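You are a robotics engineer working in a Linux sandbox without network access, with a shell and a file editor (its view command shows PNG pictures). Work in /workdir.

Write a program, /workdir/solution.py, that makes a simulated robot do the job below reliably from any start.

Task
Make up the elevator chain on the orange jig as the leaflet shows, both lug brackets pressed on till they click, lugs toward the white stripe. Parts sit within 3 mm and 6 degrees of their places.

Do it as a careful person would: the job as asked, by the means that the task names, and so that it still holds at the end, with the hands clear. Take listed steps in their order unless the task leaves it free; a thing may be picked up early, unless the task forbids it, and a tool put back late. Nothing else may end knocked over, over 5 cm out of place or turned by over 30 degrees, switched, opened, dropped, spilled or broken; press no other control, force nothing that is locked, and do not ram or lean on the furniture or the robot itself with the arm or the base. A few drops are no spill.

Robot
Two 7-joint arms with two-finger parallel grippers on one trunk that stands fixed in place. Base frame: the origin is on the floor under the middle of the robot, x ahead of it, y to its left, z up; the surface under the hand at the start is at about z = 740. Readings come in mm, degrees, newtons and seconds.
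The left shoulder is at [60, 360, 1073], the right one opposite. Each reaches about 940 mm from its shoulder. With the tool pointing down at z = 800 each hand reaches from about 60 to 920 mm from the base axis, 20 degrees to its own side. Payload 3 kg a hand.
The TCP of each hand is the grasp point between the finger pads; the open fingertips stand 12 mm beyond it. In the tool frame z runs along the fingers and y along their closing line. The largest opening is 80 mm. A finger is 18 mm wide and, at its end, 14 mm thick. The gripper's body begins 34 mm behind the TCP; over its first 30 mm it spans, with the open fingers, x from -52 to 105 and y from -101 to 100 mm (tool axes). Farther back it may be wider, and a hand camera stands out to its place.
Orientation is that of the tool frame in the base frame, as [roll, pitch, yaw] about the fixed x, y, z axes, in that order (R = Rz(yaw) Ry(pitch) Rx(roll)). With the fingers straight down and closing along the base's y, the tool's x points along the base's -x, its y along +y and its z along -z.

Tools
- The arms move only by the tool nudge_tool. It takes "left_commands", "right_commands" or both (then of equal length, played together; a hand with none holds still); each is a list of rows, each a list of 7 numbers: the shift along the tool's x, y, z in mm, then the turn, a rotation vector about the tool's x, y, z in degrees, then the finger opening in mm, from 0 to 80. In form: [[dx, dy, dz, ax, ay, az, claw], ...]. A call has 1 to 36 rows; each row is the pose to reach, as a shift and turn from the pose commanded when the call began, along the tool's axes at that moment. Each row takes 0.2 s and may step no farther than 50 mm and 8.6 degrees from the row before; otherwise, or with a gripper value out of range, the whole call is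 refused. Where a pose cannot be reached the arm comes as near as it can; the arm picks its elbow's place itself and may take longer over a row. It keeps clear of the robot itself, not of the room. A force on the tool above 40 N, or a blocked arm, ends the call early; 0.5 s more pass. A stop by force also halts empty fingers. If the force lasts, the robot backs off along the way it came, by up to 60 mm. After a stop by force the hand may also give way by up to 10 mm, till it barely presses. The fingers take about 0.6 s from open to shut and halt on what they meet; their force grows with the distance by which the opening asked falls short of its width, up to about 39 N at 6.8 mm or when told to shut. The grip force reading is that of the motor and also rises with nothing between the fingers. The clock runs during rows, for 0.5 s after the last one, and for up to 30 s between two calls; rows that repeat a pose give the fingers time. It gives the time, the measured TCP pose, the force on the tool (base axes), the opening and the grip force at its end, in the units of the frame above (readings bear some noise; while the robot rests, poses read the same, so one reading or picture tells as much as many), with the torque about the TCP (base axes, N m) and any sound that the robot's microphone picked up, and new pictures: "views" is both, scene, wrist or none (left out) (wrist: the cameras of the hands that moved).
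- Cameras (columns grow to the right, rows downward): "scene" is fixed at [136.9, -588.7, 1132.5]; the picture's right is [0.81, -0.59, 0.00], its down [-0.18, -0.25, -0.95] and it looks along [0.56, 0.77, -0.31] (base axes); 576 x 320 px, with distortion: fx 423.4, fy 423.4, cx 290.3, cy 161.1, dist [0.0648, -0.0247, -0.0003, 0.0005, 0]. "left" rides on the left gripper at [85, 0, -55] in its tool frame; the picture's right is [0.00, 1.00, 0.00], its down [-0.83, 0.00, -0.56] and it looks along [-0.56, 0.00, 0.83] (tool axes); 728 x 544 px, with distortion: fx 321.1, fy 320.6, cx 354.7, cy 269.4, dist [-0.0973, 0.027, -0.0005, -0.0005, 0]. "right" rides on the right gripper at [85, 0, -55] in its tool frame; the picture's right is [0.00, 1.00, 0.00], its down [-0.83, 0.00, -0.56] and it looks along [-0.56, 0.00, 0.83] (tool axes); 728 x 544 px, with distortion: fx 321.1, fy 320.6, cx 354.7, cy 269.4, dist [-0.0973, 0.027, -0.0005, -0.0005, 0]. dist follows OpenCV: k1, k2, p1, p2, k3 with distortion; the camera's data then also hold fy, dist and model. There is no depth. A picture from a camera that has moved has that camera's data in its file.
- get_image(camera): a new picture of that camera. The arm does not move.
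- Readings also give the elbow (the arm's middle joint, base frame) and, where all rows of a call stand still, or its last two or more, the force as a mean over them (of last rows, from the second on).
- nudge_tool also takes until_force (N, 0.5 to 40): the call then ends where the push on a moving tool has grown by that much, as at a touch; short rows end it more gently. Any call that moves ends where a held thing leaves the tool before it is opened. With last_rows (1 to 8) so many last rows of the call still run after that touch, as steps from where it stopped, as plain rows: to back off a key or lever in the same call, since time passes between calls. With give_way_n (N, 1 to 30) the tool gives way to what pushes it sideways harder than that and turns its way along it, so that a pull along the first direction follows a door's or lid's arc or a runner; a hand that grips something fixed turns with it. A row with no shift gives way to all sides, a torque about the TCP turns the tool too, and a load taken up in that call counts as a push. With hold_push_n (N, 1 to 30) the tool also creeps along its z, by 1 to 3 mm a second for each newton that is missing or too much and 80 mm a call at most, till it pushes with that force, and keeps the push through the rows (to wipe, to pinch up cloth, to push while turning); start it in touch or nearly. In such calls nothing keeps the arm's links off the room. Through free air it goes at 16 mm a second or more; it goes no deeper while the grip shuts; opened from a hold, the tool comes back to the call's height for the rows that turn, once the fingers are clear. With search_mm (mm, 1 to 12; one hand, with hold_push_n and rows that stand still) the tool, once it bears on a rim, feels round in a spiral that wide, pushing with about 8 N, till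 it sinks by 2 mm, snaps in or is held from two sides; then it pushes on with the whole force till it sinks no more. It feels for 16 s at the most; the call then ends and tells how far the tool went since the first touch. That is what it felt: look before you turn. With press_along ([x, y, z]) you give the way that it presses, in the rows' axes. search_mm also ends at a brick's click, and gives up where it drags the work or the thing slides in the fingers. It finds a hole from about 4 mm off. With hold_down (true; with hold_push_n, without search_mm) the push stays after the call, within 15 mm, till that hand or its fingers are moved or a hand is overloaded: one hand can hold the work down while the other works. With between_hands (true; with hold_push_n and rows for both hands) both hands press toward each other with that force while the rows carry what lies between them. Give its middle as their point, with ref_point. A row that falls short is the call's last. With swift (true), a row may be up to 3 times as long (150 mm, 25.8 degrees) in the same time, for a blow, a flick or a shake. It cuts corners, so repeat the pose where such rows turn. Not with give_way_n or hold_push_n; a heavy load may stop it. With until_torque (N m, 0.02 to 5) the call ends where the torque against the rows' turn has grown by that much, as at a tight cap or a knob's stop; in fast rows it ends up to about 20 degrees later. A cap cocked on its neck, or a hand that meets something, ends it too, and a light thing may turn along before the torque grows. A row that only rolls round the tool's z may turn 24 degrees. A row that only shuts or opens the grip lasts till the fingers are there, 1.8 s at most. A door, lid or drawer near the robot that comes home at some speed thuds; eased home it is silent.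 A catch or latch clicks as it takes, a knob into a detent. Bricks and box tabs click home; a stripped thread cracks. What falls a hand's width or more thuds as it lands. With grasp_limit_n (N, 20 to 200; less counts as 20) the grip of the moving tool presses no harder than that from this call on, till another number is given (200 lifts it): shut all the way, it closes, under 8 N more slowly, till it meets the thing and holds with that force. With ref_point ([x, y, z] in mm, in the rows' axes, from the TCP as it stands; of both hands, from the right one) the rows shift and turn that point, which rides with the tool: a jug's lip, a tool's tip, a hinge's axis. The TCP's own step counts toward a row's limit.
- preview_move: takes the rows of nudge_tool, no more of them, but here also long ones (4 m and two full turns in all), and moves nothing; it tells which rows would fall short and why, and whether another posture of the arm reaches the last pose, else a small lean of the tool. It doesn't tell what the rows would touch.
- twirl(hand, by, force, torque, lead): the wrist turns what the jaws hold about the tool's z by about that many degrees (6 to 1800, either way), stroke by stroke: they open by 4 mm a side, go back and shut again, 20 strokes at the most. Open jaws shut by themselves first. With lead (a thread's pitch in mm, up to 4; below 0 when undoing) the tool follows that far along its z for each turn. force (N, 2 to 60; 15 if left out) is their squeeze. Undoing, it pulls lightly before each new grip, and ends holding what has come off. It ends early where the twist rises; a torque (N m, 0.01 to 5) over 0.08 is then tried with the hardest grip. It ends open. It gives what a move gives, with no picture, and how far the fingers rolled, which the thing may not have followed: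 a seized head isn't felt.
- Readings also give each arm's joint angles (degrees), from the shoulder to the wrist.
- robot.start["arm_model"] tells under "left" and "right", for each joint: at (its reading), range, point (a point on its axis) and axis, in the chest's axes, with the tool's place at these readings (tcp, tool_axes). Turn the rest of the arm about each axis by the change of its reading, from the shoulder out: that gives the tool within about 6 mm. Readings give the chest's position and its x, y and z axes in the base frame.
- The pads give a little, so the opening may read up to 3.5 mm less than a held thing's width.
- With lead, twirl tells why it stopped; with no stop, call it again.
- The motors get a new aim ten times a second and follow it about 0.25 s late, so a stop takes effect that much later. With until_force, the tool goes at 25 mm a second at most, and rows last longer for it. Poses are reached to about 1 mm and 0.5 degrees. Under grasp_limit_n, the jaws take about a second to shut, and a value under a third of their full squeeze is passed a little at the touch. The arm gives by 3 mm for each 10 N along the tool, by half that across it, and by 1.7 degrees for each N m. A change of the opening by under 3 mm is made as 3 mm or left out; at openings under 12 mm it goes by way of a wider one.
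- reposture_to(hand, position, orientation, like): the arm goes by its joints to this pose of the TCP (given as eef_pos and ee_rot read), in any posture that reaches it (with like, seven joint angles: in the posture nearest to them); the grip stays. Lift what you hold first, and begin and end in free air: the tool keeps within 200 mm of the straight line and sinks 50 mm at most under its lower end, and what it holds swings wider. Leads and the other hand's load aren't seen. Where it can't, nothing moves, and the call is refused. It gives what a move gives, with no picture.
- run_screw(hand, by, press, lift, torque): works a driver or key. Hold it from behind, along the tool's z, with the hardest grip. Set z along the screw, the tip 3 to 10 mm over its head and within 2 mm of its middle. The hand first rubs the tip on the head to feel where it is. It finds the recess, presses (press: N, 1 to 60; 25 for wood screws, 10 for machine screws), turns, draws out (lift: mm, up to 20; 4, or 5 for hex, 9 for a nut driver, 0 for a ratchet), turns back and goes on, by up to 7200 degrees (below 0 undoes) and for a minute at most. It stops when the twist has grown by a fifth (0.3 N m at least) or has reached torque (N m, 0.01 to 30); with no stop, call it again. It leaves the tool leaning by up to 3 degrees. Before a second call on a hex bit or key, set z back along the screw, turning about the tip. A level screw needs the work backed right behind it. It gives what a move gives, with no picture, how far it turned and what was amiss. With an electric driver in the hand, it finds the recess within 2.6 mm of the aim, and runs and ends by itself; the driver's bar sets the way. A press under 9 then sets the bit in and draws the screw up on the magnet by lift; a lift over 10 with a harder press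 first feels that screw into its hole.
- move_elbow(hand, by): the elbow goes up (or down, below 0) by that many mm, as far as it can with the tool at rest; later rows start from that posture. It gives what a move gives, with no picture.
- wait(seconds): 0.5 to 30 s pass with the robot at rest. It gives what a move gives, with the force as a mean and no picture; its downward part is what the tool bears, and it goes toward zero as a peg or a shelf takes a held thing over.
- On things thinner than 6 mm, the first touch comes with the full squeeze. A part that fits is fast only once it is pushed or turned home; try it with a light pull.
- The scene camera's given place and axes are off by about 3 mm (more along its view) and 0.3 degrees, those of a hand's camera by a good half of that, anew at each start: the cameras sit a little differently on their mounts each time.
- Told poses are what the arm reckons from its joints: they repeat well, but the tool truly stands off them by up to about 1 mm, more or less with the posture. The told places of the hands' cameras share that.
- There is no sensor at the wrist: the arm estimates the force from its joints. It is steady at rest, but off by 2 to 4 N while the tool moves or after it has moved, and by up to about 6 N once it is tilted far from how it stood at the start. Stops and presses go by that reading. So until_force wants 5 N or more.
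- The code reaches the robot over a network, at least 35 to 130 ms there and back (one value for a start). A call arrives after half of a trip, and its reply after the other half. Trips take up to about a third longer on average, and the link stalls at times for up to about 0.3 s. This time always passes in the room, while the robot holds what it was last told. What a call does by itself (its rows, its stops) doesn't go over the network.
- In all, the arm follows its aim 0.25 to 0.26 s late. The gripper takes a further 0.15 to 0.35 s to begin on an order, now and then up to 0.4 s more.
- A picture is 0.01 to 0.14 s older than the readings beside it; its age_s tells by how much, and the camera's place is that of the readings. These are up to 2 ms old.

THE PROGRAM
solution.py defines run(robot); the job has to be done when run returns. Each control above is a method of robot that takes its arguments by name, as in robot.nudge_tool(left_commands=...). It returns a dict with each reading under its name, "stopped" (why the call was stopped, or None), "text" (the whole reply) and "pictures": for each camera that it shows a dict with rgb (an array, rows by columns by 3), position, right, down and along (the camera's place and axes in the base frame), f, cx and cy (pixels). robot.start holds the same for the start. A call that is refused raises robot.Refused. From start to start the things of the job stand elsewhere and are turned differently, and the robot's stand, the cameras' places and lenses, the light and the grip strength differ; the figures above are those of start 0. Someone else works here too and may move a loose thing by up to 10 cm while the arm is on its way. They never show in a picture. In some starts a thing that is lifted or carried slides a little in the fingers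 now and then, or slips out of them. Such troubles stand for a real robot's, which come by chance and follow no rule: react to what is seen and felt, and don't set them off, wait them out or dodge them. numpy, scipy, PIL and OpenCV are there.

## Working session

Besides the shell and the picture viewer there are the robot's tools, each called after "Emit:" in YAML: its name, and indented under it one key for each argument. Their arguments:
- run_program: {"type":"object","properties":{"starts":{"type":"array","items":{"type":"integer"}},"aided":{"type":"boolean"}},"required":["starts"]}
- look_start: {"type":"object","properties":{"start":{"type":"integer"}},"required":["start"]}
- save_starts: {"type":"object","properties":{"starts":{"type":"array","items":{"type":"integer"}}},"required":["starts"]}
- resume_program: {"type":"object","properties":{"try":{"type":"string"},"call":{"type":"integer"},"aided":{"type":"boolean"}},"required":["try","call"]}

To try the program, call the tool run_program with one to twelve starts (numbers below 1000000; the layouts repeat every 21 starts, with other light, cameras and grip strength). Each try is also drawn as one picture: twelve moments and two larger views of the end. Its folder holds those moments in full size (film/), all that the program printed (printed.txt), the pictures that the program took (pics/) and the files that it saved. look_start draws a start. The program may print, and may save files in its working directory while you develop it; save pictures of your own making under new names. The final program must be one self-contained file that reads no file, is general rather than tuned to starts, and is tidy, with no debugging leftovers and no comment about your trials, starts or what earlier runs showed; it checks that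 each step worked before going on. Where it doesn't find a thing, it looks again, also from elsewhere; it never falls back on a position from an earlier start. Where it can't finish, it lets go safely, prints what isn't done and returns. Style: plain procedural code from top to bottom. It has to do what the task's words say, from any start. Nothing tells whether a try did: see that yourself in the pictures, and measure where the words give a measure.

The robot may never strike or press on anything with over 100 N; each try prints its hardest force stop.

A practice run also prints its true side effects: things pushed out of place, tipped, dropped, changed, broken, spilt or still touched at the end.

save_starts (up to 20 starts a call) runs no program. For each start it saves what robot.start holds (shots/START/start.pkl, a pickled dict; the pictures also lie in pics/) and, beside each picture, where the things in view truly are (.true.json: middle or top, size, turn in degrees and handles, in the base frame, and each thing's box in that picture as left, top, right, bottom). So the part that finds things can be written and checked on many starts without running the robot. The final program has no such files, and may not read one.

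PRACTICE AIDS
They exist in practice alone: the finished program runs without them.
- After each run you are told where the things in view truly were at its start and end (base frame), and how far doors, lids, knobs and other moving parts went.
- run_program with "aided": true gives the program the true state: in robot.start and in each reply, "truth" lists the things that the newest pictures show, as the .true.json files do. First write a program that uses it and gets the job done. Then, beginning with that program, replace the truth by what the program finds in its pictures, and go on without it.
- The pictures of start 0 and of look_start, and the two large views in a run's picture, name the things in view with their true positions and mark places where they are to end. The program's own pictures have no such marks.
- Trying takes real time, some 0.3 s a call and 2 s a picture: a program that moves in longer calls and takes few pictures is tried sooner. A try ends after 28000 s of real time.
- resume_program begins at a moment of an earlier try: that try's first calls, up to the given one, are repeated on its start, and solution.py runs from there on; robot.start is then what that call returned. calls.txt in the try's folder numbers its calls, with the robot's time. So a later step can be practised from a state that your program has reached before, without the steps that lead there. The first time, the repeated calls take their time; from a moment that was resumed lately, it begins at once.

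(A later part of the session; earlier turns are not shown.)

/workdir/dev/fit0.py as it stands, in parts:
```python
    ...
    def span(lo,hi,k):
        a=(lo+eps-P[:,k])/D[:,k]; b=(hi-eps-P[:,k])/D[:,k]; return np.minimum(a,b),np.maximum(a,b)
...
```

```bash
cd /workdir; df -h . /tmp | tail -2; mkdir -p src; cat > src/a_geom.py <<'E'
"""Make up the elevator chain on the orange jig.

Parts are found and measured by fitting their outlines to the hand cameras' pictures.
Poses are 4 x 4 matrices in the base frame; lengths are in mm and angles in degrees.
A part's own frame sits in the middle of its underside, with x along it and z up.
"""
import cv2
import numpy as np
from scipy import ndimage
from scipy.spatial.transform import Rotation

# The parts' sizes.
PITCH = 63.5
HALF = PITCH / 2
PLATE_R, PLATE_T = 14.4, 4.0
PIN_R, PIN_TOP = 4.75, 39.0
BUSH_R, BUSH_BORE, BUSH_TOP = 7.5, 5.1, 27.0
ROLLER_R, ROLLER_BORE, ROLLER_TOP = 19.9, 7.9, 18.6
LUG_HALF, LUG_Y, LUG_TOP = 22.0, 12.4, 30.0
JIG_HALF, JIG_SIDE, JIG_FLOOR, JIG_TOP, PEG_TOP = 185.0, 28.0, 12.0, 16.0, 28.0

# The robot.
SIDE = {"left": 1, "right": -1}
TABLE_Z = 740.0
TIP = 12.0
X, Y, Z = np.eye(3)

state = {}


class Stuck(Exception):
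    """A step can't be done."""


# ---------------------------------------------------------------- geometry

def frame(position=(0, 0, 0), turn=(0, 0, 0)):
    pose = np.eye(4)
    pose[:3, :3] = Rotation.from_rotvec(turn, degrees=True).as_matrix()
    pose[:3, 3] = position
    return pose


def inverse(pose):
    return np.linalg.inv(pose)


def carry(pose, points):
    """Points taken from the frame of a pose, or of a stack of poses, into its parent frame."""
    points = np.asarray(points, float)
    if pose.ndim == 2:
        return points @ pose[:3, :3].T + pose[:3, 3]
    return points @ pose[:, :3, :3].transpose(0, 2, 1) + pose[:, None, :3, 3]


def shifted(pose, shift):
    return frame(shift) @ pose


def turn_of(pose):
    return Rotation.from_matrix(pose[..., :3, :3]).as_rotvec(degrees=True)


def unit(vectors):
    return vectors / (np.linalg.norm(vectors, axis=-1, keepdims=True) + 1e-12)


def wrap(angle):
    return (angle + 180) % 360 - 180


def yaw_of(pose):
    return np.degrees(np.arctan2(pose[..., 1, 0], pose[..., 0, 0]))


def tilt_of(pose):
    return np.degrees(np.arccos(np.clip(pose[..., 2, 2], -1, 1)))


def tool_pose(position, yaw=0.0, lean=0.0):
    """Fingers down; at yaw 0 the camera looks ahead, and a lean raises its gaze."""
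    return frame(position, yaw * Z) @ frame(turn=(180 - lean) * Y)


# ---------------------------------------------------------------- shapes of the things
# An edge sample is a row of: the bevel's centre (3), the normals of the two faces that
# meet there (3 + 3), the bevel's radius, and whether it also shows as a crease.

def edge(corners, first, second, bevel=0.0, crease=1.0):
    corners, first, second = np.broadcast_arrays(corners, first, second)
    extra = np.tile([bevel, crease], (len(corners), 1))
    return np.hstack([corners - bevel * (first + second), first, second, extra])


def between(start, end, step=2.5):
    count = max(2, int(np.linalg.norm(np.subtract(end, start)) / step))
    return np.linspace(start, end, 2 * count + 1)[1::2]


def spokes(radius, start=0, end=360, step=1.8):
    angles = np.radians(between([start], [end], np.degrees(step / radius)))
    return np.cos(angles) * X + np.sin(angles) * Y


def ring_edges(x, radius, z, up, bevel, outward=1):
    ways = spokes(radius)
    return edge(radius * ways + [x, 0, z], up * Z, outward * ways, bevel)


def post_edges(x, radius, bottom, top, bevel):
    """The top rim, the foot and the flanks of an upright cylinder."""
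    axis = between([x, 0, bottom + 1], [x, 0, top - 1.5])
    flanks = [edge(axis + radius * (a + b), a, b, radius, 0.0) for a in (X, -X) for b in (Y, -Y)]
    foot = ring_edges(x, radius, bottom, 1, 0.0) if bottom else ring_edges(x, radius, 0, -1, bevel)
    return flanks + [ring_edges(x, radius, top, 1, bevel), foot]


def plate_edges():
    rows = []
    for z, up in ((0, -Z), (PLATE_T, Z)):
        for side in (-1, 1):
            ways = side * spokes(PLATE_R, -90, 90, 2.5)
            rows.append(edge(PLATE_R * ways + [side * HALF, 0, z], up, ways, 0.6))
            flank = between([-HALF, side * PLATE_R, z], [HALF, side * PLATE_R, z])
            rows.append(edge(flank, up, side * Y, 0.6))
    return rows


def lid_edges(box, bevel=0.0):
    """The four edges round the top of a box."""
    x0, x1, y0, y1, _, z = box
    sides = [((x0, y0), (x1, y0), -Y), ((x0, y1), (x1, y1), Y), ((x0, y0), (x0, y1), -X), ((x1, y0), (x1, y1), X)]
    return [edge(between([*a, z], [*b, z], 3.0), Z, way, bevel) for a, b, way in sides]


def skin(shape, step):
    """Points that cover a shape's surface, with their normals."""
    rows = []
    for x0, x1, y0, y1, z0, z1 in shape["boxes"]:
        spans = [np.linspace(a, b, int((b - a) / step) + 2) for a, b in ((x0, x1), (y0, y1), (z0, z1))]
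        for axis in range(3):
            for end, way in ((0, -1), (-1, 1)):
                face = [span[[end]] if k == axis else span for k, span in enumerate(spans)]
                points = np.stack(np.meshgrid(*face), -1).reshape(-1, 3)
                rows.append(np.hstack([points, np.tile(way * np.eye(3)[axis], (len(points), 1))]))
    for x, radius, z0, z1 in shape["posts"]:
        ways = spokes(radius, step=step)
        rows += [np.hstack([radius * ways + [x, 0, z], ways]) for z in np.linspace(z0, z1, int((z1 - z0) / step) + 2)]
        for r in np.arange(radius, 0.3, -step):
            ways = spokes(r, step=step)
            rows += [np.hstack([r * ways + [x, 0, z], 0 * ways + up]) for z, up in ((z0, -Z), (z1, Z))]
    rows = np.vstack(rows)
    for x, radius in shape["holes"]:
        rows = rows[np.hypot(rows[:, 0] - x, rows[:, 1]) > radius]
    return rows[:, :3], rows[:, 3:]


def make_shape(kind):
    """Boxes, upright posts and through holes that make up a thing, and its edges."""
    boxes, posts, holes, edges = [], [], [], []
    if kind == "jig":
        stripe = JIG_SIDE - 5
        boxes = [(a, b, -JIG_SIDE, stripe, 0, JIG_TOP) for a, b in ((-JIG_HALF, -110.5), (-16.5, 16.5), (110.5, JIG_HALF))]
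        boxes += [(x - 22, x + 22, y - 4, y + 4, 0, JIG_TOP - 0.5) for x in (-PITCH, PITCH) for y in (-19.2, 19.2)]
        edges = [row for box in boxes for row in lid_edges(box)]
        boxes += [(-JIG_HALF, JIG_HALF, stripe, JIG_SIDE, 0, JIG_TOP), (-JIG_HALF, JIG_HALF, -JIG_SIDE, JIG_SIDE, 0, JIG_FLOOR)]
        edges.append(lid_edges(boxes[-2])[1])
        for x in (-5 * HALF, 5 * HALF):
            posts.append((x, PIN_R, JIG_TOP, PEG_TOP))
            edges += post_edges(x, PIN_R, JIG_TOP, PEG_TOP, 1.2)
    elif kind == "roller":
        posts, holes = [(0, ROLLER_R, 0, ROLLER_TOP)], [(0, ROLLER_BORE)]
        edges = post_edges(0, ROLLER_R, 0, ROLLER_TOP, 1.2)
        edges += [ring_edges(0, ROLLER_BORE, z, up, 0.8, -1) for z, up in ((0, -1), (ROLLER_TOP, 1))]
    else:
        boxes, edges = [(-HALF, HALF, -PLATE_R, PLATE_R, 0, PLATE_T)], plate_edges()
        radius, top, bore = {"pin link": (PIN_R, PIN_TOP, 0), "bush link": (BUSH_R, BUSH_TOP, BUSH_BORE),
                             "sidebar": (0, PLATE_T, ROLLER_BORE), "lug bracket": (0, PLATE_T, BUSH_BORE)}[kind]
        for x in (-HALF, HALF):
            posts.append((x, PLATE_R, 0, PLATE_T))
            if radius:
                posts.append((x, radius, PLATE_T, top))
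                edges += post_edges(x, radius, PLATE_T, top, 0.6 if bore else 1.2)
            if bore:
                holes.append((x, bore))
                edges += [ring_edges(x, bore, z, up, 0.5, -1) for z, up in ((0, -1), (top, 1))]
        if kind == "lug bracket":
            boxes.append((-LUG_HALF, LUG_HALF, LUG_Y - 2, LUG_Y + 2, PLATE_T, LUG_TOP))
            edges += lid_edges(boxes[-1], 0.6)
            edges.append(edge(between([-LUG_HALF, LUG_Y - 2, PLATE_T], [LUG_HALF, LUG_Y - 2, PLATE_T]), Z, -Y))
            for a in (X, -X):
                for b in (Y, -Y):
                    corner = LUG_HALF * a + 2 * b + LUG_Y * Y
                    edges.append(edge(between(corner + 5 * Z, corner + (LUG_TOP - 2) * Z), a, b, 0.6))
    shape = {"boxes": boxes, "posts": posts, "holes": holes, "edges": np.vstack(edges)}
    shape["skin"] = skin(shape, 1.0)[0]
    shape["middle"] = Z * shape["skin"][:, 2].max() / 2
    return shape


SHAPES = {kind: make_shape(kind) for kind in ("jig", "pin link", "bush link", "roller", "sidebar", "lug bracket")}


def finger_boxes(opening):
    """The two fingers as boxes in the tool frame."""
    steps = [(9, 0, 14, -6, TIP), (10, 9, 19, -13, -6), (11, 11, 23, -20, -13), (11, 11, 27, -34, -20)]
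    return [(-w, w, *sorted((side * (opening / 2 + a), side * (opening / 2 + b))), z0, z1)
            for w, a, b, z0, z1 in steps for side in (-1, 1)]


HAND_BOXES = [(-24, 24, -102, 102, -100, -34), (-53, -24, -17, 17, -82, -42), (72, 110, -15, 15, -84, -45), (24, 72, -6, 6, -98, -66)]


def block(boxes):
    return {"boxes": boxes, "posts": [], "holes": []}


def hidden(shape, points, eye):
    """Which points the shape hides from the eye; all in the shape's own frame."""
    ways = unit(eye - points)
    ways[np.abs(ways) < 1e-9] = 1e-9

    def slab(low, high, axis):
        a, b = (low - points[:, axis]) / ways[:, axis], (high - points[:, axis]) / ways[:, axis]
        return np.minimum(a, b), np.maximum(a, b)

    def off_axis(x, along):
        return np.hypot(points[:, 0] + along * ways[:, 0] - x, points[:, 1] + along * ways[:, 1])

    def solid(enter, leave):
        blocked = leave > enter
        for x, radius in shape["holes"]:
            blocked &= np.maximum(off_axis(x, enter), off_axis(x, leave)) > radius
        return blocked

    result = np.zeros(len(points), bool)
    for x, radius, z0, z1 in shape["posts"]:
        enter, leave = slab(z0, z1, 2)
        enter = np.maximum(enter, 0)
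        nearest = ((x - points[:, 0]) * ways[:, 0] - points[:, 1] * ways[:, 1]) / (ways[:, 0] ** 2 + ways[:, 1] ** 2)
        result |= solid(enter, leave) & (off_axis(x, np.clip(nearest, enter, leave)) < radius)
    for box in shape["boxes"]:
        (a0, a1), (b0, b1), (c0, c1) = (slab(box[2 * axis], box[2 * axis + 1], axis) for axis in range(3))
        result |= solid(np.maximum(np.maximum(a0, b0), np.maximum(c0, 0)), np.minimum(np.minimum(a1, b1), c1))
    return result


E
cat > src/b_edge.py <<'E'
# ---------------------------------------------------------------- pictures and edge fitting

def aim_view(view):
    """Set a view's camera pose from its tool pose and the hand's camera mount."""
    view["camera"] = view["tool"] @ state["mount"][view["hand"]]
    view["eye"] = view["camera"][:3, 3]
    view["to_camera"] = inverse(view["camera"])
    return view


def make_view(picture, hand, tool, opening):
    return aim_view({"lens": picture, "hand": hand, "tool": tool, "fingers": block(finger_boxes(opening + 3) + finger_boxes(opening)[:2]),
                     "image": cv2.GaussianBlur(np.sqrt(picture["rgb"].astype(np.float32) + 15), (0, 0), 0.7)})


def project(view, points):
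    """Pixels of points, and whether they fall into the picture."""
    lens = view["lens"]
    local = carry(view["to_camera"], points)
    depth = np.maximum(local[..., 2], 1.0)
    x, y = np.clip(local[..., 0] / depth, -2, 2), np.clip(local[..., 1] / depth, -2, 2)
    k1, k2, p1, p2, k3 = lens["dist"]
    r2 = x * x + y * y
    gain = 1 + r2 * (k1 + r2 * (k2 + r2 * k3))
    u = lens["f"] * (x * gain + 2 * p1 * x * y + p2 * (r2 + 2 * x * x)) + lens["cx"]
    v = lens["fy"] * (y * gain + p1 * (r2 + 2 * y * y) + 2 * p2 * x * y) + lens["cy"]
    rows, columns = lens["rgb"].shape[:2]
    return np.stack([u, v], -1), (local[..., 2] > 20) & (u > 4) & (u < columns - 5) & (v > 4) & (v < rows - 32)


def sample(image, pixels, method=cv2.INTER_LINEAR):
    pixels = pixels.astype(np.float32)
    return cv2.remap(image, pixels[..., 0], pixels[..., 1], method, borderMode=cv2.BORDER_REPLICATE)


def unhidden(view, points, others):
    """Which points are hidden neither by the fingers nor by the other things."""
    free = np.ones(len(points), bool)
    for shape, pose in [(view["fingers"], view["tool"])] + [(SHAPES[o["kind"]], o["pose"]) for o in others]:
        back = inverse(pose)
        free &= ~hidden(shape, carry(back, points), carry(back, view["eye"]))
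    return free


def outline(view, kind, pose, others=()):
    """The points of a thing's edges that a view shows, and the edges' directions there."""
    shape = SHAPES[kind]
    rows = shape["edges"]
    centre, first, second, bevel, crease = rows[:, :3], rows[:, 3:6], rows[:, 6:9], rows[:, 9:10], rows[:, 10]
    eye = carry(inverse(pose), view["eye"])
    sight = eye - centre
    a, b = (first * sight).sum(1, keepdims=True), (second * sight).sum(1, keepdims=True)
    contour = a * b < 0
    outward = unit(np.where(contour, abs(b) * first + abs(a) * second, first + second))
    keep = np.flatnonzero(contour[:, 0] | ((a[:, 0] > 0) & (crease > 0)))
    points, outward = (centre + bevel * outward)[keep], outward[keep]
    probes = points + 0.75 * outward
    shown = ~hidden(shape, probes, eye) & project(view, carry(pose, points))[1]
    shown &= unhidden(view, carry(pose, probes), others)
    return carry(pose, points[shown]), np.cross(first, second)[keep][shown] @ pose[:3, :3].T


def match_edges(view, points, tangents, reach):
    """For each edge point, the offset in pixels to the picture's edge, that edge's weight,
    and the offset's gradient with respect to the point."""
    across = unit(np.cross(tangents, view["eye"] - points))
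    pixels, ahead, aside = project(view, np.stack([points, points + 0.1 * tangents, points + 0.1 * across]))[0]
    along = unit(ahead - pixels)
    normal = np.stack([-along[:, 1], along[:, 0]], -1)
    gradient = across * 10 * ((aside - pixels) * normal).sum(1, keepdims=True)
    steps = np.arange(-reach - 1, reach + 1.01, 0.5)
    comb = pixels[:, None] + normal[:, None] * steps[:, None]
    profile = sum(sample(view["image"], comb + k * along[:, None], cv2.INTER_CUBIC) for k in (-1, 0, 1)) / 3
    slope = np.linalg.norm(profile[:, 2:] - profile[:, :-2], axis=2)
    before, at, after, steps = slope[:, :-2], slope[:, 1:-1], slope[:, 2:], steps[2:-2]
    merit = np.where((at >= before) & (at >= after), np.sqrt(at), 0) * np.exp(-(steps / reach) ** 2)
    best = np.arange(len(points)), merit.argmax(1)
    before, at, after = before[best], at[best], after[best]
    offset = steps[best[1]] + 0.25 * np.clip((before - after) / np.minimum(before - 2 * at + after, -1e-9), -1, 1)
    return offset, (merit[best] > 0) * at ** 2 / (at ** 2 + 0.25 ** 2), gradient


def motion_columns(gradient, points, pose):
    """How edge offsets change with a shift and a turn of the points in the axes of a pose."""
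    return np.hstack([gradient @ pose[:3, :3], np.radians(np.cross(points - pose[:3, 3], gradient) @ pose[:3, :3])])


def robust_solve(columns, offsets, weights, scale, stiffness, strain):
    """The least squares step that shrugs off outliers, with springs toward the first guess."""
    step = np.zeros(columns.shape[1])
    for _ in range(4):
        trust = 0.5 * weights / (1 + ((offsets - columns @ step) / scale) ** 2)
        step = np.linalg.solve((columns.T * trust) @ columns + np.diag(stiffness), columns.T @ (trust * offsets) - stiffness * strain)
    return step


def fit(kind, guess, views, spread, reaches=(6, 4, 3, 2, 2), others=()):
    """Refine a pose; spread is how far off the guess may be, along and about the thing's own axes.
    Gives the pose, the share of its outline that the pictures bear out, and the outline's length."""
    middle = frame(SHAPES[kind]["middle"])
    start = pose = guess @ middle
    quality = count = 0
    for reach in reaches:
        found = []
        for view in views:
            points, tangents = outline(view, kind, pose @ inverse(middle), others)
            if len(points) > 10:
                offsets, weights, gradient = match_edges(view, points, tangents, reach)
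                found.append((motion_columns(gradient, points, pose), offsets, weights))
        if not found:
            return guess, 0.0, 0
        columns, offsets, weights = (np.concatenate(part) for part in zip(*found))
        moved = inverse(start) @ pose
        step = robust_solve(columns, offsets, weights, 0.35 * reach, 1 / np.square(spread), np.r_[moved[:3, 3], turn_of(moved)])
        pose = pose @ frame(step[:3], step[3:])
        quality, count = np.mean(weights * np.exp(-(offsets - columns @ step) ** 2 / 1.2)), len(offsets)
    return pose @ inverse(middle), quality, count


E
cat > src/d_move.py <<'E'
# ---------------------------------------------------------------- moving the arms

def note(reply):
    state["reply"] = reply
    return reply


def measured(hand):
    pose = frame(state["reply"][hand + "_eef_pos"])
    pose[:3, :3] = Rotation.from_euler("xyz", state["reply"][hand + "_ee_rot"], degrees=True).as_matrix()
    return pose


def swing_and_twist(hand, pose):
    """A tool pose as a lean from the vertical and a yaw, counted within the wrist's range."""
    lean = np.cross(-Z, pose[:3, 2])
    lean = unit(lean) * np.degrees(np.arccos(np.clip(-pose[2, 2], -1, 1)))
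    yaw = yaw_of(frame(turn=-lean) @ pose) - 180
    centre = np.degrees(np.arctan2(pose[1, 3] - 360 * SIDE[hand], pose[0, 3] - 60)) - 45 * SIDE[hand]
    return lean, centre + wrap(yaw - centre)


def way(hand, start, end, step):
    """Poses along the straight line from one tool pose to another."""
    (lean0, yaw0), (lean1, yaw1) = swing_and_twist(hand, start), swing_and_twist(hand, end)
    shift = end[:3, 3] - start[:3, 3]
    count = int(max(np.linalg.norm(shift) / step, (np.linalg.norm(lean1 - lean0) + abs(yaw1 - yaw0)) / 8)) + 1
    return [frame(start[:3, 3] + k * shift, lean0 + k * (lean1 - lean0)) @ tool_pose([0, 0, 0], yaw0 + k * (yaw1 - yaw0))
            for k in np.arange(1, count + 1) / count]


def follow(robot, hand, poses, claw=None, **options):
    """Play poses as rows. Tells whether the hand went all the way."""
    if claw is not None:
        state["claw"][hand] = float(claw)
    for first in range(0, len(poses), 36):
        batch = poses[first:first + 36]
        steps = inverse(state["aim"][hand]) @ np.array(batch)
        rows = [[*step[:3, 3].tolist(), *turn_of(step).tolist(), state["claw"][hand]] for step in steps]
        reply = note(robot.nudge_tool(**{hand + "_commands": rows}, **options))
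        miss = inverse(batch[-1]) @ measured(hand)
        if reply["stopped"] or "out of reach" in reply["text"]:
            state["aim"][hand] = measured(hand)
            return False
        # The joints stick a little, so only half of what is missed counts as a lasting error.
        state["aim"][hand] = batch[-1] @ frame(miss[:3, 3] / 2, turn_of(miss) / 2)
    return True


def move(robot, hand, pose, claw=None, step=35.0, **options):
    return follow(robot, hand, way(hand, state["aim"][hand], pose, step), claw, **options)


def look(robot, hand):
    """Let the arm come to rest and take a picture with its camera."""
    note(robot.wait(seconds=0.5))
    picture = robot.get_image(camera=hand)["pictures"][hand]
    return make_view(picture, hand, measured(hand), state["reply"][hand + "_opening"])


def begin(robot):
    note(robot.start)
    state.update(aim={}, claw={}, mount={})
    for hand in SIDE:
        picture = robot.start["pictures"][hand]
        camera = frame(picture["position"])
        camera[:3, :3] = Rotation.from_matrix(np.transpose([picture["right"], picture["down"], picture["along"]])).as_matrix()
        state["aim"][hand], state["claw"][hand] = measured(hand), 80.0
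        state["mount"][hand] = inverse(measured(hand)) @ camera


E
cat > dev/rec.py <<'E'

# ---- dev recorder
import pickle, time
np.set_printoptions(suppress=True, precision=2, linewidth=200)
_views=[]
_look=look
def look(robot, hand):
    v=_look(robot,hand)
    _views.append(dict(lens={k:x for k,x in v['lens'].items() if k!='rgb'},png=cv2.imencode('.png',v['lens']['rgb'])[1].tobytes(),hand=hand,tool=v['tool'],opening=state['reply'][hand+'_opening'],mount=state['mount'][hand].copy(),truth=state['reply'].get('truth'),clock=state['reply']['clock']))
    v['n']=len(_views)-1
    pickle.dump(_views[-1],open(f'v{len(_views)-1:03d}.pkl','wb')); _views[-1]=None
    return v
E
cat src/a_geom.py src/b_edge.py src/d_move.py dev/rec.py > solution.py; cat >> solution.py <<'E'
def run(robot):
    begin(robot)
    pickle.dump(robot.start['truth'],open('truth.pkl','wb'))
    y0=min(t['centre'][1] for t in robot.start['truth'] if t['name']=='lug bracket')+270
    for hand in SIDE: move(robot,hand,tool_pose([480,430*SIDE[hand],1000]))
    for hand,ys in (('left',[480,360,240,120,0]),('right',[-400,-280,-160,-40])):
        s=SIDE[hand]
        for y in ys:
            print(move(robot,hand,tool_pose([720,y,940],-90*s,-15))); look(robot,hand)
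        c=np.array([770,y0+s*150,840])
        for yaw,lean,d in [(-90*s,0,[0,0,0]),(-45*s,-15,[-35,35*s,0]),(0,20,[0,0,0]),(90*s,0,[0,0,0])]:
            print(move(robot,hand,tool_pose(c+d,yaw,lean))); look(robot,hand)
        move(robot,hand,tool_pose([480,430*SIDE[hand],1000]))
E
python3 -c "
exec(open('solution.py').read())
for k,s in SHAPES.items(): print(k,len(s['edges']),len(s['skin']))
print(tool_pose([0,0,0],0,20))"
```

```text
/dev/vda        252G  1.9G   80G   3% /
/dev/vda        252G  1.9G   80G   3% /
jig 559 118762
pin link 340 11358
bush link 408 11118
roller 216 4660
sidebar 280 7496
lug bracket 325 11748
[[-0.94  0.    0.34  0.  ]
 [ 0.    1.    0.    0.  ]
 [-0.34  0.   -0.94  0.  ]
 [ 0.    0.    0.    1.  ]]
```

Emit:
run_program:
  starts: [0,1,3,4,6,8,9,10,11,12,15,18]
  aided: true

```text
start 0: the program ran to its end; ended at 69 s after 55 calls; force stops 0; side effects: none; picture: runs/007_start0/film.png
truly, at the start (base frame, mm): pin link middle [816.0, 469.0, 764.0], turned 0.0 degrees; pin link middle [855.0, 215.0, 773.0], turned -41.0 degrees; bush link middle [571.0, 362.0, 768.0], turned -128.0 degrees; inner sidebar middle [704.0, -180.0, 768.0], turned -90.0 degrees; bush link middle [698.0, 462.0, 765.0], turned -49.0 degrees; inner sidebar middle [648.0, -180.0, 768.0], turned -90.0 degrees; bush link middle [544.0, 38.0, 754.0], turned 93.0 degrees; inner sidebar middle [690.0, -50.0, 768.0], turned -90.0 degrees; chain roller middle [855.0, 94.0, 763.0], turned 143.0 degrees; chain roller middle [551.0, 185.0, 757.0], turned 102.0 degrees; chain roller middle [699.0, 249.0, 763.0], turned -61.0 degrees; chain roller middle [845.0, -40.0, 763.0], turned 95.0 degrees; chain roller middle [554.0, -118.0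, 758.0], turned 103.0 degrees; chain roller middle [602.0, -35.0, 763.0], turned 119.0 degrees; lug bracket middle [825.0, -180.0, 781.0], turned -90.0 degrees; lug bracket middle [763.0, -180.0, 781.0], turned -90.0 degrees
truly, at the end (base frame, mm): pin link middle [816.0, 469.0, 764.0], turned 0.0 degrees; pin link middle [855.0, 215.0, 773.0], turned -41.0 degrees; bush link middle [571.0, 362.0, 768.0], turned -128.0 degrees; inner sidebar middle [704.0, -180.0, 768.0], turned -90.0 degrees; bush link middle [698.0, 462.0, 765.0], turned -49.0 degrees; inner sidebar middle [648.0, -180.0, 768.0], turned -90.0 degrees; bush link middle [544.0, 38.0, 754.0], turned 93.0 degrees; inner sidebar middle [690.0, -50.0, 768.0], turned -90.0 degrees; chain roller middle [855.0, 94.0, 763.0], turned 143.0 degrees; chain roller middle [551.0, 185.0, 757.0], turned 102.0 degrees; chain roller middle [699.0, 249.0, 763.0], turned -61.0 degrees; chain roller middle [845.0, -40.0, 763.0], turned 95.0 degrees; chain roller middle [554.0, -118.0, 758.0], turned 103.0 degrees; chain roller middle [602.0, -35.0, 763.0], turned 119.0 degrees; lug bracket middle [825.0, -180.0, 781.0], turned -90.0 degrees; lug bracket middle [763.0, -180.0, 781.0], turned -90.0 degrees
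True
True
True
True
True
True
True
True
True
True
True
True
True
True
True
True
True

start 1: the program ran to its end; ended at 69 s after 55 calls; force stops 0; side effects: none; picture: runs/007_start1/film.png
truly, at the start (base frame, mm): pin link middle [576.0, 269.0, 773.0], turned 43.0 degrees; pin link middle [763.0, 210.0, 773.0], turned -90.0 degrees; bush link middle [883.0, 31.0, 765.0], turned -115.0 degrees; inner sidebar middle [704.0, -330.0, 768.0], turned -90.0 degrees; bush link middle [706.0, 299.0, 768.0], turned 5.0 degrees; inner sidebar middle [648.0, -330.0, 768.0], turned -90.0 degrees; bush link middle [568.0, 42.0, 768.0], turned -93.0 degrees; inner sidebar middle [690.0, -200.0, 768.0], turned -90.0 degrees; chain roller middle [858.0, 238.0, 763.0], turned 139.0 degrees; chain roller middle [545.0, -143.0, 756.0], turned 115.0 degrees; chain roller middle [634.0, 69.0, 763.0], turned -105.0 degrees; chain roller middle [849.0, -113.0, 763.0], turned -32.0 degrees; chain roller middle [620.0, -165.0, 763.0], turned -90.0 degrees; chain roller middle [569.0, -247.0, 763.0], turned -177.0 degrees; lug bracket middle [825.0, -330.0, 781.0], turned -90.0 degrees; lug bracket middle [763.0, -330.0, 781.0], turned -90.0 degrees
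truly, at the end (base frame, mm): pin link middle [576.0, 269.0, 773.0], turned 43.0 degrees; pin link middle [763.0, 210.0, 773.0], turned -90.0 degrees; bush link middle [883.0, 31.0, 765.0], turned -115.0 degrees; inner sidebar middle [704.0, -330.0, 768.0], turned -90.0 degrees; bush link middle [706.0, 299.0, 768.0], turned 5.0 degrees; inner sidebar middle [648.0, -330.0, 768.0], turned -90.0 degrees; bush link middle [568.0, 42.0, 768.0], turned -93.0 degrees; inner sidebar middle [690.0, -200.0, 768.0], turned -90.0 degrees; chain roller middle [858.0, 238.0, 763.0], turned 139.0 degrees; chain roller middle [545.0, -143.0, 756.0], turned 115.0 degrees; chain roller middle [634.0, 69.0, 763.0], turned -105.0 degrees; chain roller middle [849.0, -113.0, 763.0], turned -32.0 degrees; chain roller middle [620.0, -165.0, 763.0], turned -90.0 degrees; chain roller middle [569.0, -247.0, 763.0], turned -177.0 degrees; lug bracket middle [825.0, -330.0, 781.0], turned -90.0 degrees; lug bracket middle [763.0, -330.0, 781.0], turned -90.0 degrees
True
True
True
True
True
True
True
True
True
True
True
True
True
True
True
True
True

start 3: the program ran to its end; ended at 68 s after 55 calls; force stops 0; side effects: none; picture: runs/007_start3/film.png
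truly, at the start (base frame, mm): pin link middle [890.0, 206.0, 769.0], turned -62.0 degrees; pin link middle [763.0, 310.0, 773.0], turned -90.0 degrees; bush link middle [874.0, 376.0, 768.0], turned 165.0 degrees; inner sidebar middle [704.0, -230.0, 768.0], turned -90.0 degrees; bush link middle [718.0, 415.0, 760.0], turned 180.0 degrees; inner sidebar middle [648.0, -230.0, 768.0], turned -90.0 degrees; bush link middle [659.0, 149.0, 768.0], turned 7.0 degrees; inner sidebar middle [690.0, -100.0, 768.0], turned -90.0 degrees; chain roller middle [620.0, 215.0, 763.0], turned -90.0 degrees; chain roller middle [554.0, 161.0, 758.0], turned 130.0 degrees; chain roller middle [554.0, 294.0, 758.0], turned -114.0 degrees; chain roller middle [620.0, 5.0, 763.0], turned -90.0 degrees; chain roller middle [555.0, -111.0, 758.0], turned 18.0 degrees; chain roller middle [842.0, 40.0, 763.0], turned 77.0 degrees; lug bracket middle [825.0, -230.0, 781.0], turned -90.0 degrees; lug bracket middle [763.0, -230.0, 781.0], turned -90.0 degrees
truly, at the end (base frame, mm): pin link middle [890.0, 206.0, 769.0], turned -62.0 degrees; pin link middle [830.0, 291.0, 773.0], turned -86.0 degrees; bush link middle [874.0, 376.0, 768.0], turned 165.0 degrees; inner sidebar middle [704.0, -230.0, 768.0], turned -90.0 degrees; bush link middle [718.0, 415.0, 760.0], turned 180.0 degrees; inner sidebar middle [648.0, -230.0, 768.0], turned -90.0 degrees; bush link middle [659.0, 149.0, 768.0], turned 7.0 degrees; inner sidebar middle [690.0, -100.0, 768.0], turned -90.0 degrees; chain roller middle [620.0, 215.0, 763.0], turned -90.0 degrees; chain roller middle [554.0, 161.0, 758.0], turned 130.0 degrees; chain roller middle [554.0, 294.0, 758.0], turned -114.0 degrees; chain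 roller middle [620.0, 5.0, 763.0], turned -90.0 degrees; chain roller middle [555.0, -111.0, 758.0], turned 18.0 degrees; chain roller middle [842.0, 40.0, 763.0], turned 77.0 degrees; lug bracket middle [825.0, -230.0, 781.0], turned -90.0 degrees; lug bracket middle [763.0, -230.0, 781.0], turned -90.0 degrees
True
True
True
True
True
True
True
True
True
True
True
True
True
True
True
True
True

start 4: the program ran to its end; ended at 72 s after 55 calls; force stops 0; side effects: none; picture: runs/007_start4/film.png
truly, at the start (base frame, mm): pin link middle [825.0, 360.0, 773.0], turned -90.0 degrees; pin link middle [900.0, 410.0, 767.0], turned 122.0 degrees; bush link middle [698.0, 461.0, 764.0], turned 153.0 degrees; inner sidebar middle [704.0, -180.0, 768.0], turned -90.0 degrees; bush link middle [550.0, 314.0, 760.0], turned 90.0 degrees; inner sidebar middle [648.0, -180.0, 768.0], turned -90.0 degrees; bush link middle [863.0, 77.0, 768.0], turned -155.0 degrees; inner sidebar middle [690.0, -50.0, 768.0], turned -90.0 degrees; chain roller middle [683.0, 222.0, 763.0], turned -38.0 degrees; chain roller middle [553.0, 161.0, 758.0], turned -102.0 degrees; chain roller middle [548.0, 44.0, 756.0], turned 162.0 degrees; chain roller middle [856.0, 274.0, 763.0], turned 90.0 degrees; chain roller middle [627.0, -72.0, 763.0], turned 129.0 degrees; chain roller middle [593.0, -147.0, 763.0], turned 169.0 degrees; lug bracket middle [825.0, -180.0, 781.0], turned -90.0 degrees; lug bracket middle [763.0, -180.0, 781.0], turned -90.0 degrees
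truly, at the end (base frame, mm): pin link middle [825.0, 360.0, 773.0], turned -90.0 degrees; pin link middle [900.0, 410.0, 767.0], turned 122.0 degrees; bush link middle [698.0, 461.0, 764.0], turned 153.0 degrees; inner sidebar middle [704.0, -180.0, 768.0], turned -90.0 degrees; bush link middle [550.0, 314.0, 760.0], turned 90.0 degrees; inner sidebar middle [648.0, -180.0, 768.0], turned -90.0 degrees; bush link middle [863.0, 77.0, 768.0], turned -155.0 degrees; inner sidebar middle [690.0, -50.0, 768.0], turned -90.0 degrees; chain roller middle [683.0, 222.0, 763.0], turned -38.0 degrees; chain roller middle [553.0, 161.0, 758.0], turned -102.0 degrees; chain roller middle [548.0, 44.0, 756.0], turned 162.0 degrees; chain roller middle [856.0, 274.0, 763.0], turned 90.0 degrees; chain roller middle [627.0, -72.0, 763.0], turned 129.0 degrees; chain roller middle [593.0, -147.0, 763.0], turned 169.0 degrees; lug bracket middle [825.0, -180.0, 781.0], turned -90.0 degrees; lug bracket middle [763.0, -180.0, 781.0], turned -90.0 degrees
True
True
True
True
True
True
True
True
True
True
True
True
True
True
True
True
True

start 6: the program ran to its end; ended at 70 s after 55 calls; force stops 0; side effects: none; picture: runs/007_start6/film.png
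truly, at the start (base frame, mm): pin link middle [874.0, 202.0, 773.0], turned -136.0 degrees; pin link middle [898.0, 362.0, 759.0], turned 98.0 degrees; bush link middle [704.0, 410.0, 768.0], turned -90.0 degrees; inner sidebar middle [704.0, -130.0, 768.0], turned -90.0 degrees; bush link middle [652.0, 410.0, 768.0], turned -90.0 degrees; inner sidebar middle [648.0, -130.0, 768.0], turned -90.0 degrees; bush link middle [642.0, 279.0, 768.0], turned -118.0 degrees; inner sidebar middle [690.0, 0.0, 768.0], turned -90.0 degrees; chain roller middle [579.0, 401.0, 763.0], turned 11.0 degrees; chain roller middle [834.0, 494.0, 763.0], turned -141.0 degrees; chain roller middle [555.0, 312.0, 758.0], turned 102.0 degrees; chain roller middle [549.0, 137.0, 757.0], turned -112.0 degrees; chain roller middle [566.0, -93.0, 763.0], turned -113.0 degrees; chain roller middle [595.0, -204.0, 763.0], turned -163.0 degrees; lug bracket middle [825.0, -130.0, 781.0], turned -90.0 degrees; lug bracket middle [763.0, -130.0, 781.0], turned -90.0 degrees
truly, at the end (base frame, mm): pin link middle [874.0, 202.0, 773.0], turned -136.0 degrees; pin link middle [898.0, 362.0, 759.0], turned 98.0 degrees; bush link middle [704.0, 410.0, 768.0], turned -90.0 degrees; inner sidebar middle [704.0, -130.0, 768.0], turned -90.0 degrees; bush link middle [652.0, 410.0, 768.0], turned -90.0 degrees; inner sidebar middle [648.0, -130.0, 768.0], turned -90.0 degrees; bush link middle [642.0, 279.0, 768.0], turned -118.0 degrees; inner sidebar middle [690.0, 0.0, 768.0], turned -90.0 degrees; chain roller middle [579.0, 401.0, 763.0], turned 11.0 degrees; chain roller middle [834.0, 494.0, 763.0], turned -141.0 degrees; chain roller middle [555.0, 312.0, 758.0], turned 102.0 degrees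; chain roller middle [549.0, 137.0, 757.0], turned -112.0 degrees; chain roller middle [566.0, -93.0, 763.0], turned -113.0 degrees; chain roller middle [595.0, -204.0, 763.0], turned -163.0 degrees; lug bracket middle [825.0, -130.0, 781.0], turned -90.0 degrees; lug bracket middle [763.0, -130.0, 781.0], turned -90.0 degrees
True
True
True
True
True
True
True
True
True
True
True
True
True
True
True
True
True

start 8: the program ran to its end; ended at 72 s after 55 calls; force stops 0; side effects: none; picture: runs/007_start8/film.png
truly, at the start (base frame, mm): pin link middle [864.0, 324.0, 773.0], turned 15.0 degrees; pin link middle [862.0, 137.0, 773.0], turned 6.0 degrees; bush link middle [727.0, 348.0, 768.0], turned -146.0 degrees; inner sidebar middle [704.0, -280.0, 768.0], turned -90.0 degrees; bush link middle [652.0, 260.0, 768.0], turned -90.0 degrees; inner sidebar middle [648.0, -280.0, 768.0], turned -90.0 degrees; bush link middle [550.0, 291.0, 760.0], turned 90.0 degrees; inner sidebar middle [690.0, -150.0, 768.0], turned -90.0 degrees; chain roller middle [556.0, 18.0, 759.0], turned -78.0 degrees; chain roller middle [542.0, 95.0, 749.0], turned -53.0 degrees; chain roller middle [557.0, -174.0, 759.0], turned -18.0 degrees; chain roller middle [865.0, 44.0, 763.0], turned -84.0 degrees; chain roller middle [840.0, -135.0, 763.0], turned -49.0 degrees; chain roller middle [549.0, -264.0, 757.0], turned -140.0 degrees; lug bracket middle [825.0, -280.0, 781.0], turned -90.0 degrees; lug bracket middle [763.0, -280.0, 781.0], turned -90.0 degrees
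truly, at the end (base frame, mm): pin link middle [864.0, 324.0, 773.0], turned 15.0 degrees; pin link middle [862.0, 137.0, 773.0], turned 6.0 degrees; bush link middle [727.0, 348.0, 768.0], turned -146.0 degrees; inner sidebar middle [704.0, -280.0, 768.0], turned -90.0 degrees; bush link middle [652.0, 260.0, 768.0], turned -90.0 degrees; inner sidebar middle [648.0, -280.0, 768.0], turned -90.0 degrees; bush link middle [550.0, 291.0, 760.0], turned 90.0 degrees; inner sidebar middle [690.0, -150.0, 768.0], turned -90.0 degrees; chain roller middle [556.0, 18.0, 759.0], turned -78.0 degrees; chain roller middle [542.0, 95.0, 749.0], turned -53.0 degrees; chain roller middle [557.0, -174.0, 759.0], turned -18.0 degrees; chain roller middle [865.0, 44.0, 763.0], turned -84.0 degrees; chain roller middle [840.0, -135.0, 763.0], turned -49.0 degrees; chain roller middle [549.0, -264.0, 757.0], turned -140.0 degrees; lug bracket middle [825.0, -280.0, 781.0], turned -90.0 degrees; lug bracket middle [763.0, -280.0, 781.0], turned -90.0 degrees
True
True
True
True
True
True
True
True
True
True
True
True
True
True
True
True
True

start 9: the program ran to its end; ended at 67 s after 55 calls; force stops 0; side effects: none; picture: runs/007_start9/film.png
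truly, at the start (base frame, mm): pin link middle [816.0, 244.0, 773.0], turned -91.0 degrees; pin link middle [894.0, 182.0, 768.0], turned 56.0 degrees; bush link middle [854.0, 50.0, 768.0], turned -111.0 degrees; inner sidebar middle [704.0, -330.0, 768.0], turned -90.0 degrees; bush link middle [667.0, 295.0, 768.0], turned -158.0 degrees; inner sidebar middle [648.0, -330.0, 768.0], turned -90.0 degrees; bush link middle [690.0, 80.0, 768.0], turned -90.0 degrees; inner sidebar middle [690.0, -200.0, 768.0], turned -90.0 degrees; chain roller middle [620.0, 91.0, 763.0], turned 4.0 degrees; chain roller middle [578.0, 259.0, 763.0], turned 166.0 degrees; chain roller middle [542.0, -207.0, 749.0], turned 7.0 degrees; chain roller middle [582.0, -276.0, 763.0], turned -165.0 degrees; chain roller middle [549.0, -49.0, 757.0], turned 104.0 degrees; chain roller middle [553.0, 63.0, 758.0], turned -123.0 degrees; lug bracket middle [825.0, -330.0, 781.0], turned -90.0 degrees; lug bracket middle [763.0, -330.0, 781.0], turned -90.0 degrees
truly, at the end (base frame, mm): pin link middle [816.0, 244.0, 773.0], turned -91.0 degrees; pin link middle [894.0, 182.0, 768.0], turned 56.0 degrees; bush link middle [854.0, 50.0, 768.0], turned -111.0 degrees; inner sidebar middle [704.0, -330.0, 768.0], turned -90.0 degrees; bush link middle [667.0, 295.0, 768.0], turned -158.0 degrees; inner sidebar middle [648.0, -330.0, 768.0], turned -90.0 degrees; bush link middle [690.0, 80.0, 768.0], turned -90.0 degrees; inner sidebar middle [690.0, -200.0, 768.0], turned -90.0 degrees; chain roller middle [620.0, 91.0, 763.0], turned 4.0 degrees; chain roller middle [578.0, 259.0, 763.0], turned 166.0 degrees; chain roller middle [542.0, -207.0, 749.0], turned 7.0 degrees; chain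 roller middle [582.0, -276.0, 763.0], turned -165.0 degrees; chain roller middle [549.0, -49.0, 757.0], turned 104.0 degrees; chain roller middle [553.0, 63.0, 758.0], turned -123.0 degrees; lug bracket middle [825.0, -330.0, 781.0], turned -90.0 degrees; lug bracket middle [763.0, -330.0, 781.0], turned -90.0 degrees
True
True
True
True
True
True
True
True
True
True
True
True
True
True
True
True
True

start 10: the program ran to its end; ended at 69 s after 55 calls; force stops 0; side effects: none; picture: runs/007_start10/film.png
truly, at the start (base frame, mm): pin link middle [698.0, 366.0, 768.0], turned -159.0 degrees; pin link middle [895.0, 122.0, 759.0], turned -98.0 degrees; bush link middle [870.0, 221.0, 768.0], turned 178.0 degrees; inner sidebar middle [704.0, -280.0, 768.0], turned -90.0 degrees; bush link middle [835.0, 356.0, 766.0], turned 132.0 degrees; inner sidebar middle [648.0, -280.0, 768.0], turned -90.0 degrees; bush link middle [861.0, -2.0, 768.0], turned 99.0 degrees; inner sidebar middle [690.0, -150.0, 768.0], turned -90.0 degrees; chain roller middle [587.0, 151.0, 763.0], turned 72.0 degrees; chain roller middle [555.0, -155.0, 759.0], turned 76.0 degrees; chain roller middle [549.0, -78.0, 757.0], turned 173.0 degrees; chain roller middle [703.0, 153.0, 763.0], turned -177.0 degrees; chain roller middle [550.0, -13.0, 757.0], turned -23.0 degrees; chain roller middle [806.0, -381.0, 758.0], turned 111.0 degrees; lug bracket middle [825.0, -280.0, 781.0], turned -90.0 degrees; lug bracket middle [763.0, -280.0, 781.0], turned -90.0 degrees
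truly, at the end (base frame, mm): pin link middle [698.0, 366.0, 768.0], turned -159.0 degrees; pin link middle [895.0, 122.0, 759.0], turned -98.0 degrees; bush link middle [870.0, 221.0, 768.0], turned 178.0 degrees; inner sidebar middle [704.0, -280.0, 768.0], turned -90.0 degrees; bush link middle [835.0, 356.0, 766.0], turned 132.0 degrees; inner sidebar middle [648.0, -280.0, 768.0], turned -90.0 degrees; bush link middle [861.0, -2.0, 768.0], turned 99.0 degrees; inner sidebar middle [690.0, -150.0, 768.0], turned -90.0 degrees; chain roller middle [587.0, 151.0, 763.0], turned 72.0 degrees; chain roller middle [555.0, -155.0, 759.0], turned 76.0 degrees; chain roller middle [549.0, -78.0, 757.0], turned 173.0 degrees; chain roller middle [703.0, 153.0, 763.0], turned -177.0 degrees; chain roller middle [550.0, -13.0, 757.0], turned -23.0 degrees; chain roller middle [806.0, -381.0, 758.0], turned 111.0 degrees; lug bracket middle [825.0, -280.0, 781.0], turned -90.0 degrees; lug bracket middle [763.0, -280.0, 781.0], turned -90.0 degrees
True
True
True
True
True
True
True
True
True
True
True
True
True
True
True
True
True

start 11: the program ran to its end; ended at 71 s after 55 calls; force stops 0; side effects: none; picture: runs/007_start11/film.png
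truly, at the start (base frame, mm): pin link middle [825.0, 410.0, 773.0], turned -90.0 degrees; pin link middle [763.0, 410.0, 773.0], turned -90.0 degrees; bush link middle [813.0, 512.0, 764.0], turned 154.0 degrees; inner sidebar middle [704.0, -130.0, 768.0], turned -90.0 degrees; bush link middle [890.0, 296.0, 764.0], turned -52.0 degrees; inner sidebar middle [648.0, -130.0, 768.0], turned -90.0 degrees; bush link middle [690.0, 280.0, 768.0], turned -90.0 degrees; inner sidebar middle [690.0, 0.0, 768.0], turned -90.0 degrees; chain roller middle [588.0, 378.0, 763.0], turned 169.0 degrees; chain roller middle [621.0, 29.0, 763.0], turned 179.0 degrees; chain roller middle [544.0, 285.0, 749.0], turned 50.0 degrees; chain roller middle [885.0, 120.0, 758.0], turned 9.0 degrees; chain roller middle [557.0, 105.0, 760.0], turned 110.0 degrees; chain roller middle [839.0, -218.0, 763.0], turned 69.0 degrees; lug bracket middle [825.0, -130.0, 781.0], turned -90.0 degrees; lug bracket middle [763.0, -130.0, 781.0], turned -90.0 degrees
truly, at the end (base frame, mm): pin link middle [825.0, 410.0, 773.0], turned -90.0 degrees; pin link middle [763.0, 410.0, 773.0], turned -90.0 degrees; bush link middle [813.0, 512.0, 764.0], turned 154.0 degrees; inner sidebar middle [704.0, -130.0, 768.0], turned -90.0 degrees; bush link middle [890.0, 296.0, 764.0], turned -52.0 degrees; inner sidebar middle [648.0, -130.0, 768.0], turned -90.0 degrees; bush link middle [690.0, 280.0, 768.0], turned -90.0 degrees; inner sidebar middle [690.0, 0.0, 768.0], turned -90.0 degrees; chain roller middle [588.0, 378.0, 763.0], turned 169.0 degrees; chain roller middle [621.0, 29.0, 763.0], turned 179.0 degrees; chain roller middle [544.0, 285.0, 749.0], turned 50.0 degrees; chain roller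 middle [885.0, 120.0, 758.0], turned 9.0 degrees; chain roller middle [557.0, 105.0, 760.0], turned 110.0 degrees; chain roller middle [839.0, -218.0, 763.0], turned 69.0 degrees; lug bracket middle [825.0, -130.0, 781.0], turned -90.0 degrees; lug bracket middle [763.0, -130.0, 781.0], turned -90.0 degrees
True
True
True
True
True
True
True
True
True
True
True
True
True
True
True
True
True

start 12: the program ran to its end; ended at 70 s after 55 calls; force stops 0; side effects: none; picture: runs/007_start12/film.png
truly, at the start (base frame, mm): pin link middle [852.0, 276.0, 773.0], turned -127.0 degrees; pin link middle [891.0, 105.0, 768.0], turned 113.0 degrees; bush link middle [640.0, 387.0, 768.0], turned -1.0 degrees; inner sidebar middle [704.0, -230.0, 768.0], turned -90.0 degrees; bush link middle [544.0, 229.0, 754.0], turned -92.0 degrees; inner sidebar middle [648.0, -230.0, 768.0], turned -90.0 degrees; bush link middle [546.0, 26.0, 754.0], turned 92.0 degrees; inner sidebar middle [690.0, -100.0, 768.0], turned -90.0 degrees; chain roller middle [573.0, 326.0, 763.0], turned 164.0 degrees; chain roller middle [686.0, 193.0, 763.0], turned 149.0 degrees; chain roller middle [857.0, -37.0, 763.0], turned 64.0 degrees; chain roller middle [546.0, -97.0, 756.0], turned 2.0 degrees; chain roller middle [556.0, -160.0, 759.0], turned 17.0 degrees; chain roller middle [755.0, -332.0, 758.0], turned 28.0 degrees; lug bracket middle [825.0, -230.0, 781.0], turned -90.0 degrees; lug bracket middle [763.0, -230.0, 781.0], turned -90.0 degrees
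truly, at the end (base frame, mm): pin link middle [852.0, 276.0, 773.0], turned -127.0 degrees; pin link middle [891.0, 105.0, 768.0], turned 113.0 degrees; bush link middle [640.0, 387.0, 768.0], turned -1.0 degrees; inner sidebar middle [704.0, -230.0, 768.0], turned -90.0 degrees; bush link middle [544.0, 229.0, 754.0], turned -92.0 degrees; inner sidebar middle [648.0, -230.0, 768.0], turned -90.0 degrees; bush link middle [546.0, 26.0, 754.0], turned 92.0 degrees; inner sidebar middle [690.0, -100.0, 768.0], turned -90.0 degrees; chain roller middle [573.0, 326.0, 763.0], turned 164.0 degrees; chain roller middle [686.0, 193.0, 763.0], turned 149.0 degrees; chain roller middle [857.0, -37.0, 763.0], turned 64.0 degrees; chain roller middle [546.0, -97.0, 756.0], turned 2.0 degrees; chain roller middle [556.0, -160.0, 759.0], turned 17.0 degrees; chain roller middle [755.0, -332.0, 758.0], turned 28.0 degrees; lug bracket middle [825.0, -230.0, 781.0], turned -90.0 degrees; lug bracket middle [763.0, -230.0, 781.0], turned -90.0 degrees
True
True
True
True
True
True
True
True
True
True
True
True
True
True
True
True
True

start 15: the program ran to its end; ended at 67 s after 55 calls; force stops 0; side effects: none; picture: runs/007_start15/film.png
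truly, at the start (base frame, mm): pin link middle [846.0, 486.0, 773.0], turned 99.0 degrees; pin link middle [763.0, 410.0, 773.0], turned -90.0 degrees; bush link middle [582.0, 386.0, 768.0], turned 59.0 degrees; inner sidebar middle [704.0, -130.0, 768.0], turned -90.0 degrees; bush link middle [828.0, 254.0, 768.0], turned 90.0 degrees; inner sidebar middle [648.0, -130.0, 768.0], turned -90.0 degrees; bush link middle [657.0, 492.0, 768.0], turned -12.0 degrees; inner sidebar middle [690.0, 0.0, 768.0], turned -90.0 degrees; chain roller middle [895.0, 235.0, 749.0], turned -110.0 degrees; chain roller middle [592.0, 264.0, 763.0], turned -123.0 degrees; chain roller middle [850.0, 400.0, 763.0], turned -78.0 degrees; chain roller middle [886.0, 107.0, 758.0], turned -16.0 degrees; chain roller middle [544.0, 186.0, 749.0], turned 174.0 degrees; chain roller middle [572.0, -60.0, 763.0], turned -60.0 degrees; lug bracket middle [825.0, -130.0, 781.0], turned -90.0 degrees; lug bracket middle [763.0, -130.0, 781.0], turned -90.0 degrees
truly, at the end (base frame, mm): pin link middle [846.0, 486.0, 773.0], turned 99.0 degrees; pin link middle [763.0, 410.0, 773.0], turned -90.0 degrees; bush link middle [582.0, 386.0, 768.0], turned 59.0 degrees; inner sidebar middle [704.0, -130.0, 768.0], turned -90.0 degrees; bush link middle [828.0, 254.0, 768.0], turned 90.0 degrees; inner sidebar middle [648.0, -130.0, 768.0], turned -90.0 degrees; bush link middle [657.0, 492.0, 768.0], turned -12.0 degrees; inner sidebar middle [690.0, 0.0, 768.0], turned -90.0 degrees; chain roller middle [895.0, 235.0, 749.0], turned -110.0 degrees; chain roller middle [592.0, 264.0, 763.0], turned -123.0 degrees; chain roller middle [850.0, 400.0, 763.0], turned -78.0 degrees; chain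 roller middle [886.0, 107.0, 758.0], turned -16.0 degrees; chain roller middle [544.0, 186.0, 749.0], turned 174.0 degrees; chain roller middle [572.0, -60.0, 763.0], turned -60.0 degrees; lug bracket middle [825.0, -130.0, 781.0], turned -90.0 degrees; lug bracket middle [763.0, -130.0, 781.0], turned -90.0 degrees
True
True
True
True
True
True
True
True
True
True
True
True
True
True
True
True
True

start 18: the program ran to its end; ended at 66 s after 55 calls; force stops 0; side effects: none; picture: runs/007_start18/film.png
truly, at the start (base frame, mm): pin link middle [855.0, 231.0, 773.0], turned 44.0 degrees; pin link middle [870.0, 66.0, 773.0], turned -155.0 degrees; bush link middle [704.0, 210.0, 768.0], turned -90.0 degrees; inner sidebar middle [704.0, -330.0, 768.0], turned -90.0 degrees; bush link middle [682.0, 314.0, 762.0], turned 166.0 degrees; inner sidebar middle [648.0, -330.0, 768.0], turned -90.0 degrees; bush link middle [690.0, 80.0, 768.0], turned -90.0 degrees; inner sidebar middle [690.0, -200.0, 768.0], turned -90.0 degrees; chain roller middle [858.0, -40.0, 763.0], turned 113.0 degrees; chain roller middle [846.0, -162.0, 763.0], turned -10.0 degrees; chain roller middle [626.0, -187.0, 763.0], turned -162.0 degrees; chain roller middle [556.0, -335.0, 759.0], turned -92.0 degrees; chain roller middle [545.0, -227.0, 749.0], turned 6.0 degrees; chain roller middle [691.0, -417.0, 763.0], turned 11.0 degrees; lug bracket middle [825.0, -330.0, 781.0], turned -90.0 degrees; lug bracket middle [763.0, -330.0, 781.0], turned -90.0 degrees
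truly, at the end (base frame, mm): pin link middle [855.0, 231.0, 773.0], turned 44.0 degrees; pin link middle [870.0, 66.0, 773.0], turned -155.0 degrees; bush link middle [704.0, 210.0, 768.0], turned -90.0 degrees; inner sidebar middle [704.0, -330.0, 768.0], turned -90.0 degrees; bush link middle [682.0, 314.0, 762.0], turned 166.0 degrees; inner sidebar middle [648.0, -330.0, 768.0], turned -90.0 degrees; bush link middle [690.0, 80.0, 768.0], turned -90.0 degrees; inner sidebar middle [690.0, -200.0, 768.0], turned -90.0 degrees; chain roller middle [858.0, -40.0, 763.0], turned 113.0 degrees; chain roller middle [846.0, -162.0, 763.0], turned -10.0 degrees; chain roller middle [626.0, -187.0, 763.0], turned -162.0 degrees; chain roller middle [556.0, -335.0, 759.0], turned -92.0 degrees; chain roller middle [545.0, -227.0, 749.0], turned 6.0 degrees; chain roller middle [691.0, -417.0, 763.0], turned 11.0 degrees; lug bracket middle [825.0, -330.0, 781.0], turned -90.0 degrees; lug bracket middle [763.0, -330.0, 781.0], turned -90.0 degrees
True
True
True
True
True
True
True
True
True
True
True
True
True
True
True
True
True
```

```bash
cd /workdir; ls runs; cat runs/*/printed.txt | grep -c False
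```

```text
002_start1
003_start0
004_start0
005_start3
006_start0
007_start0
007_start1
007_start10
007_start11
007_start12
007_start15
007_start18
007_start3
007_start4
007_start6
007_start8
007_start9
0
```

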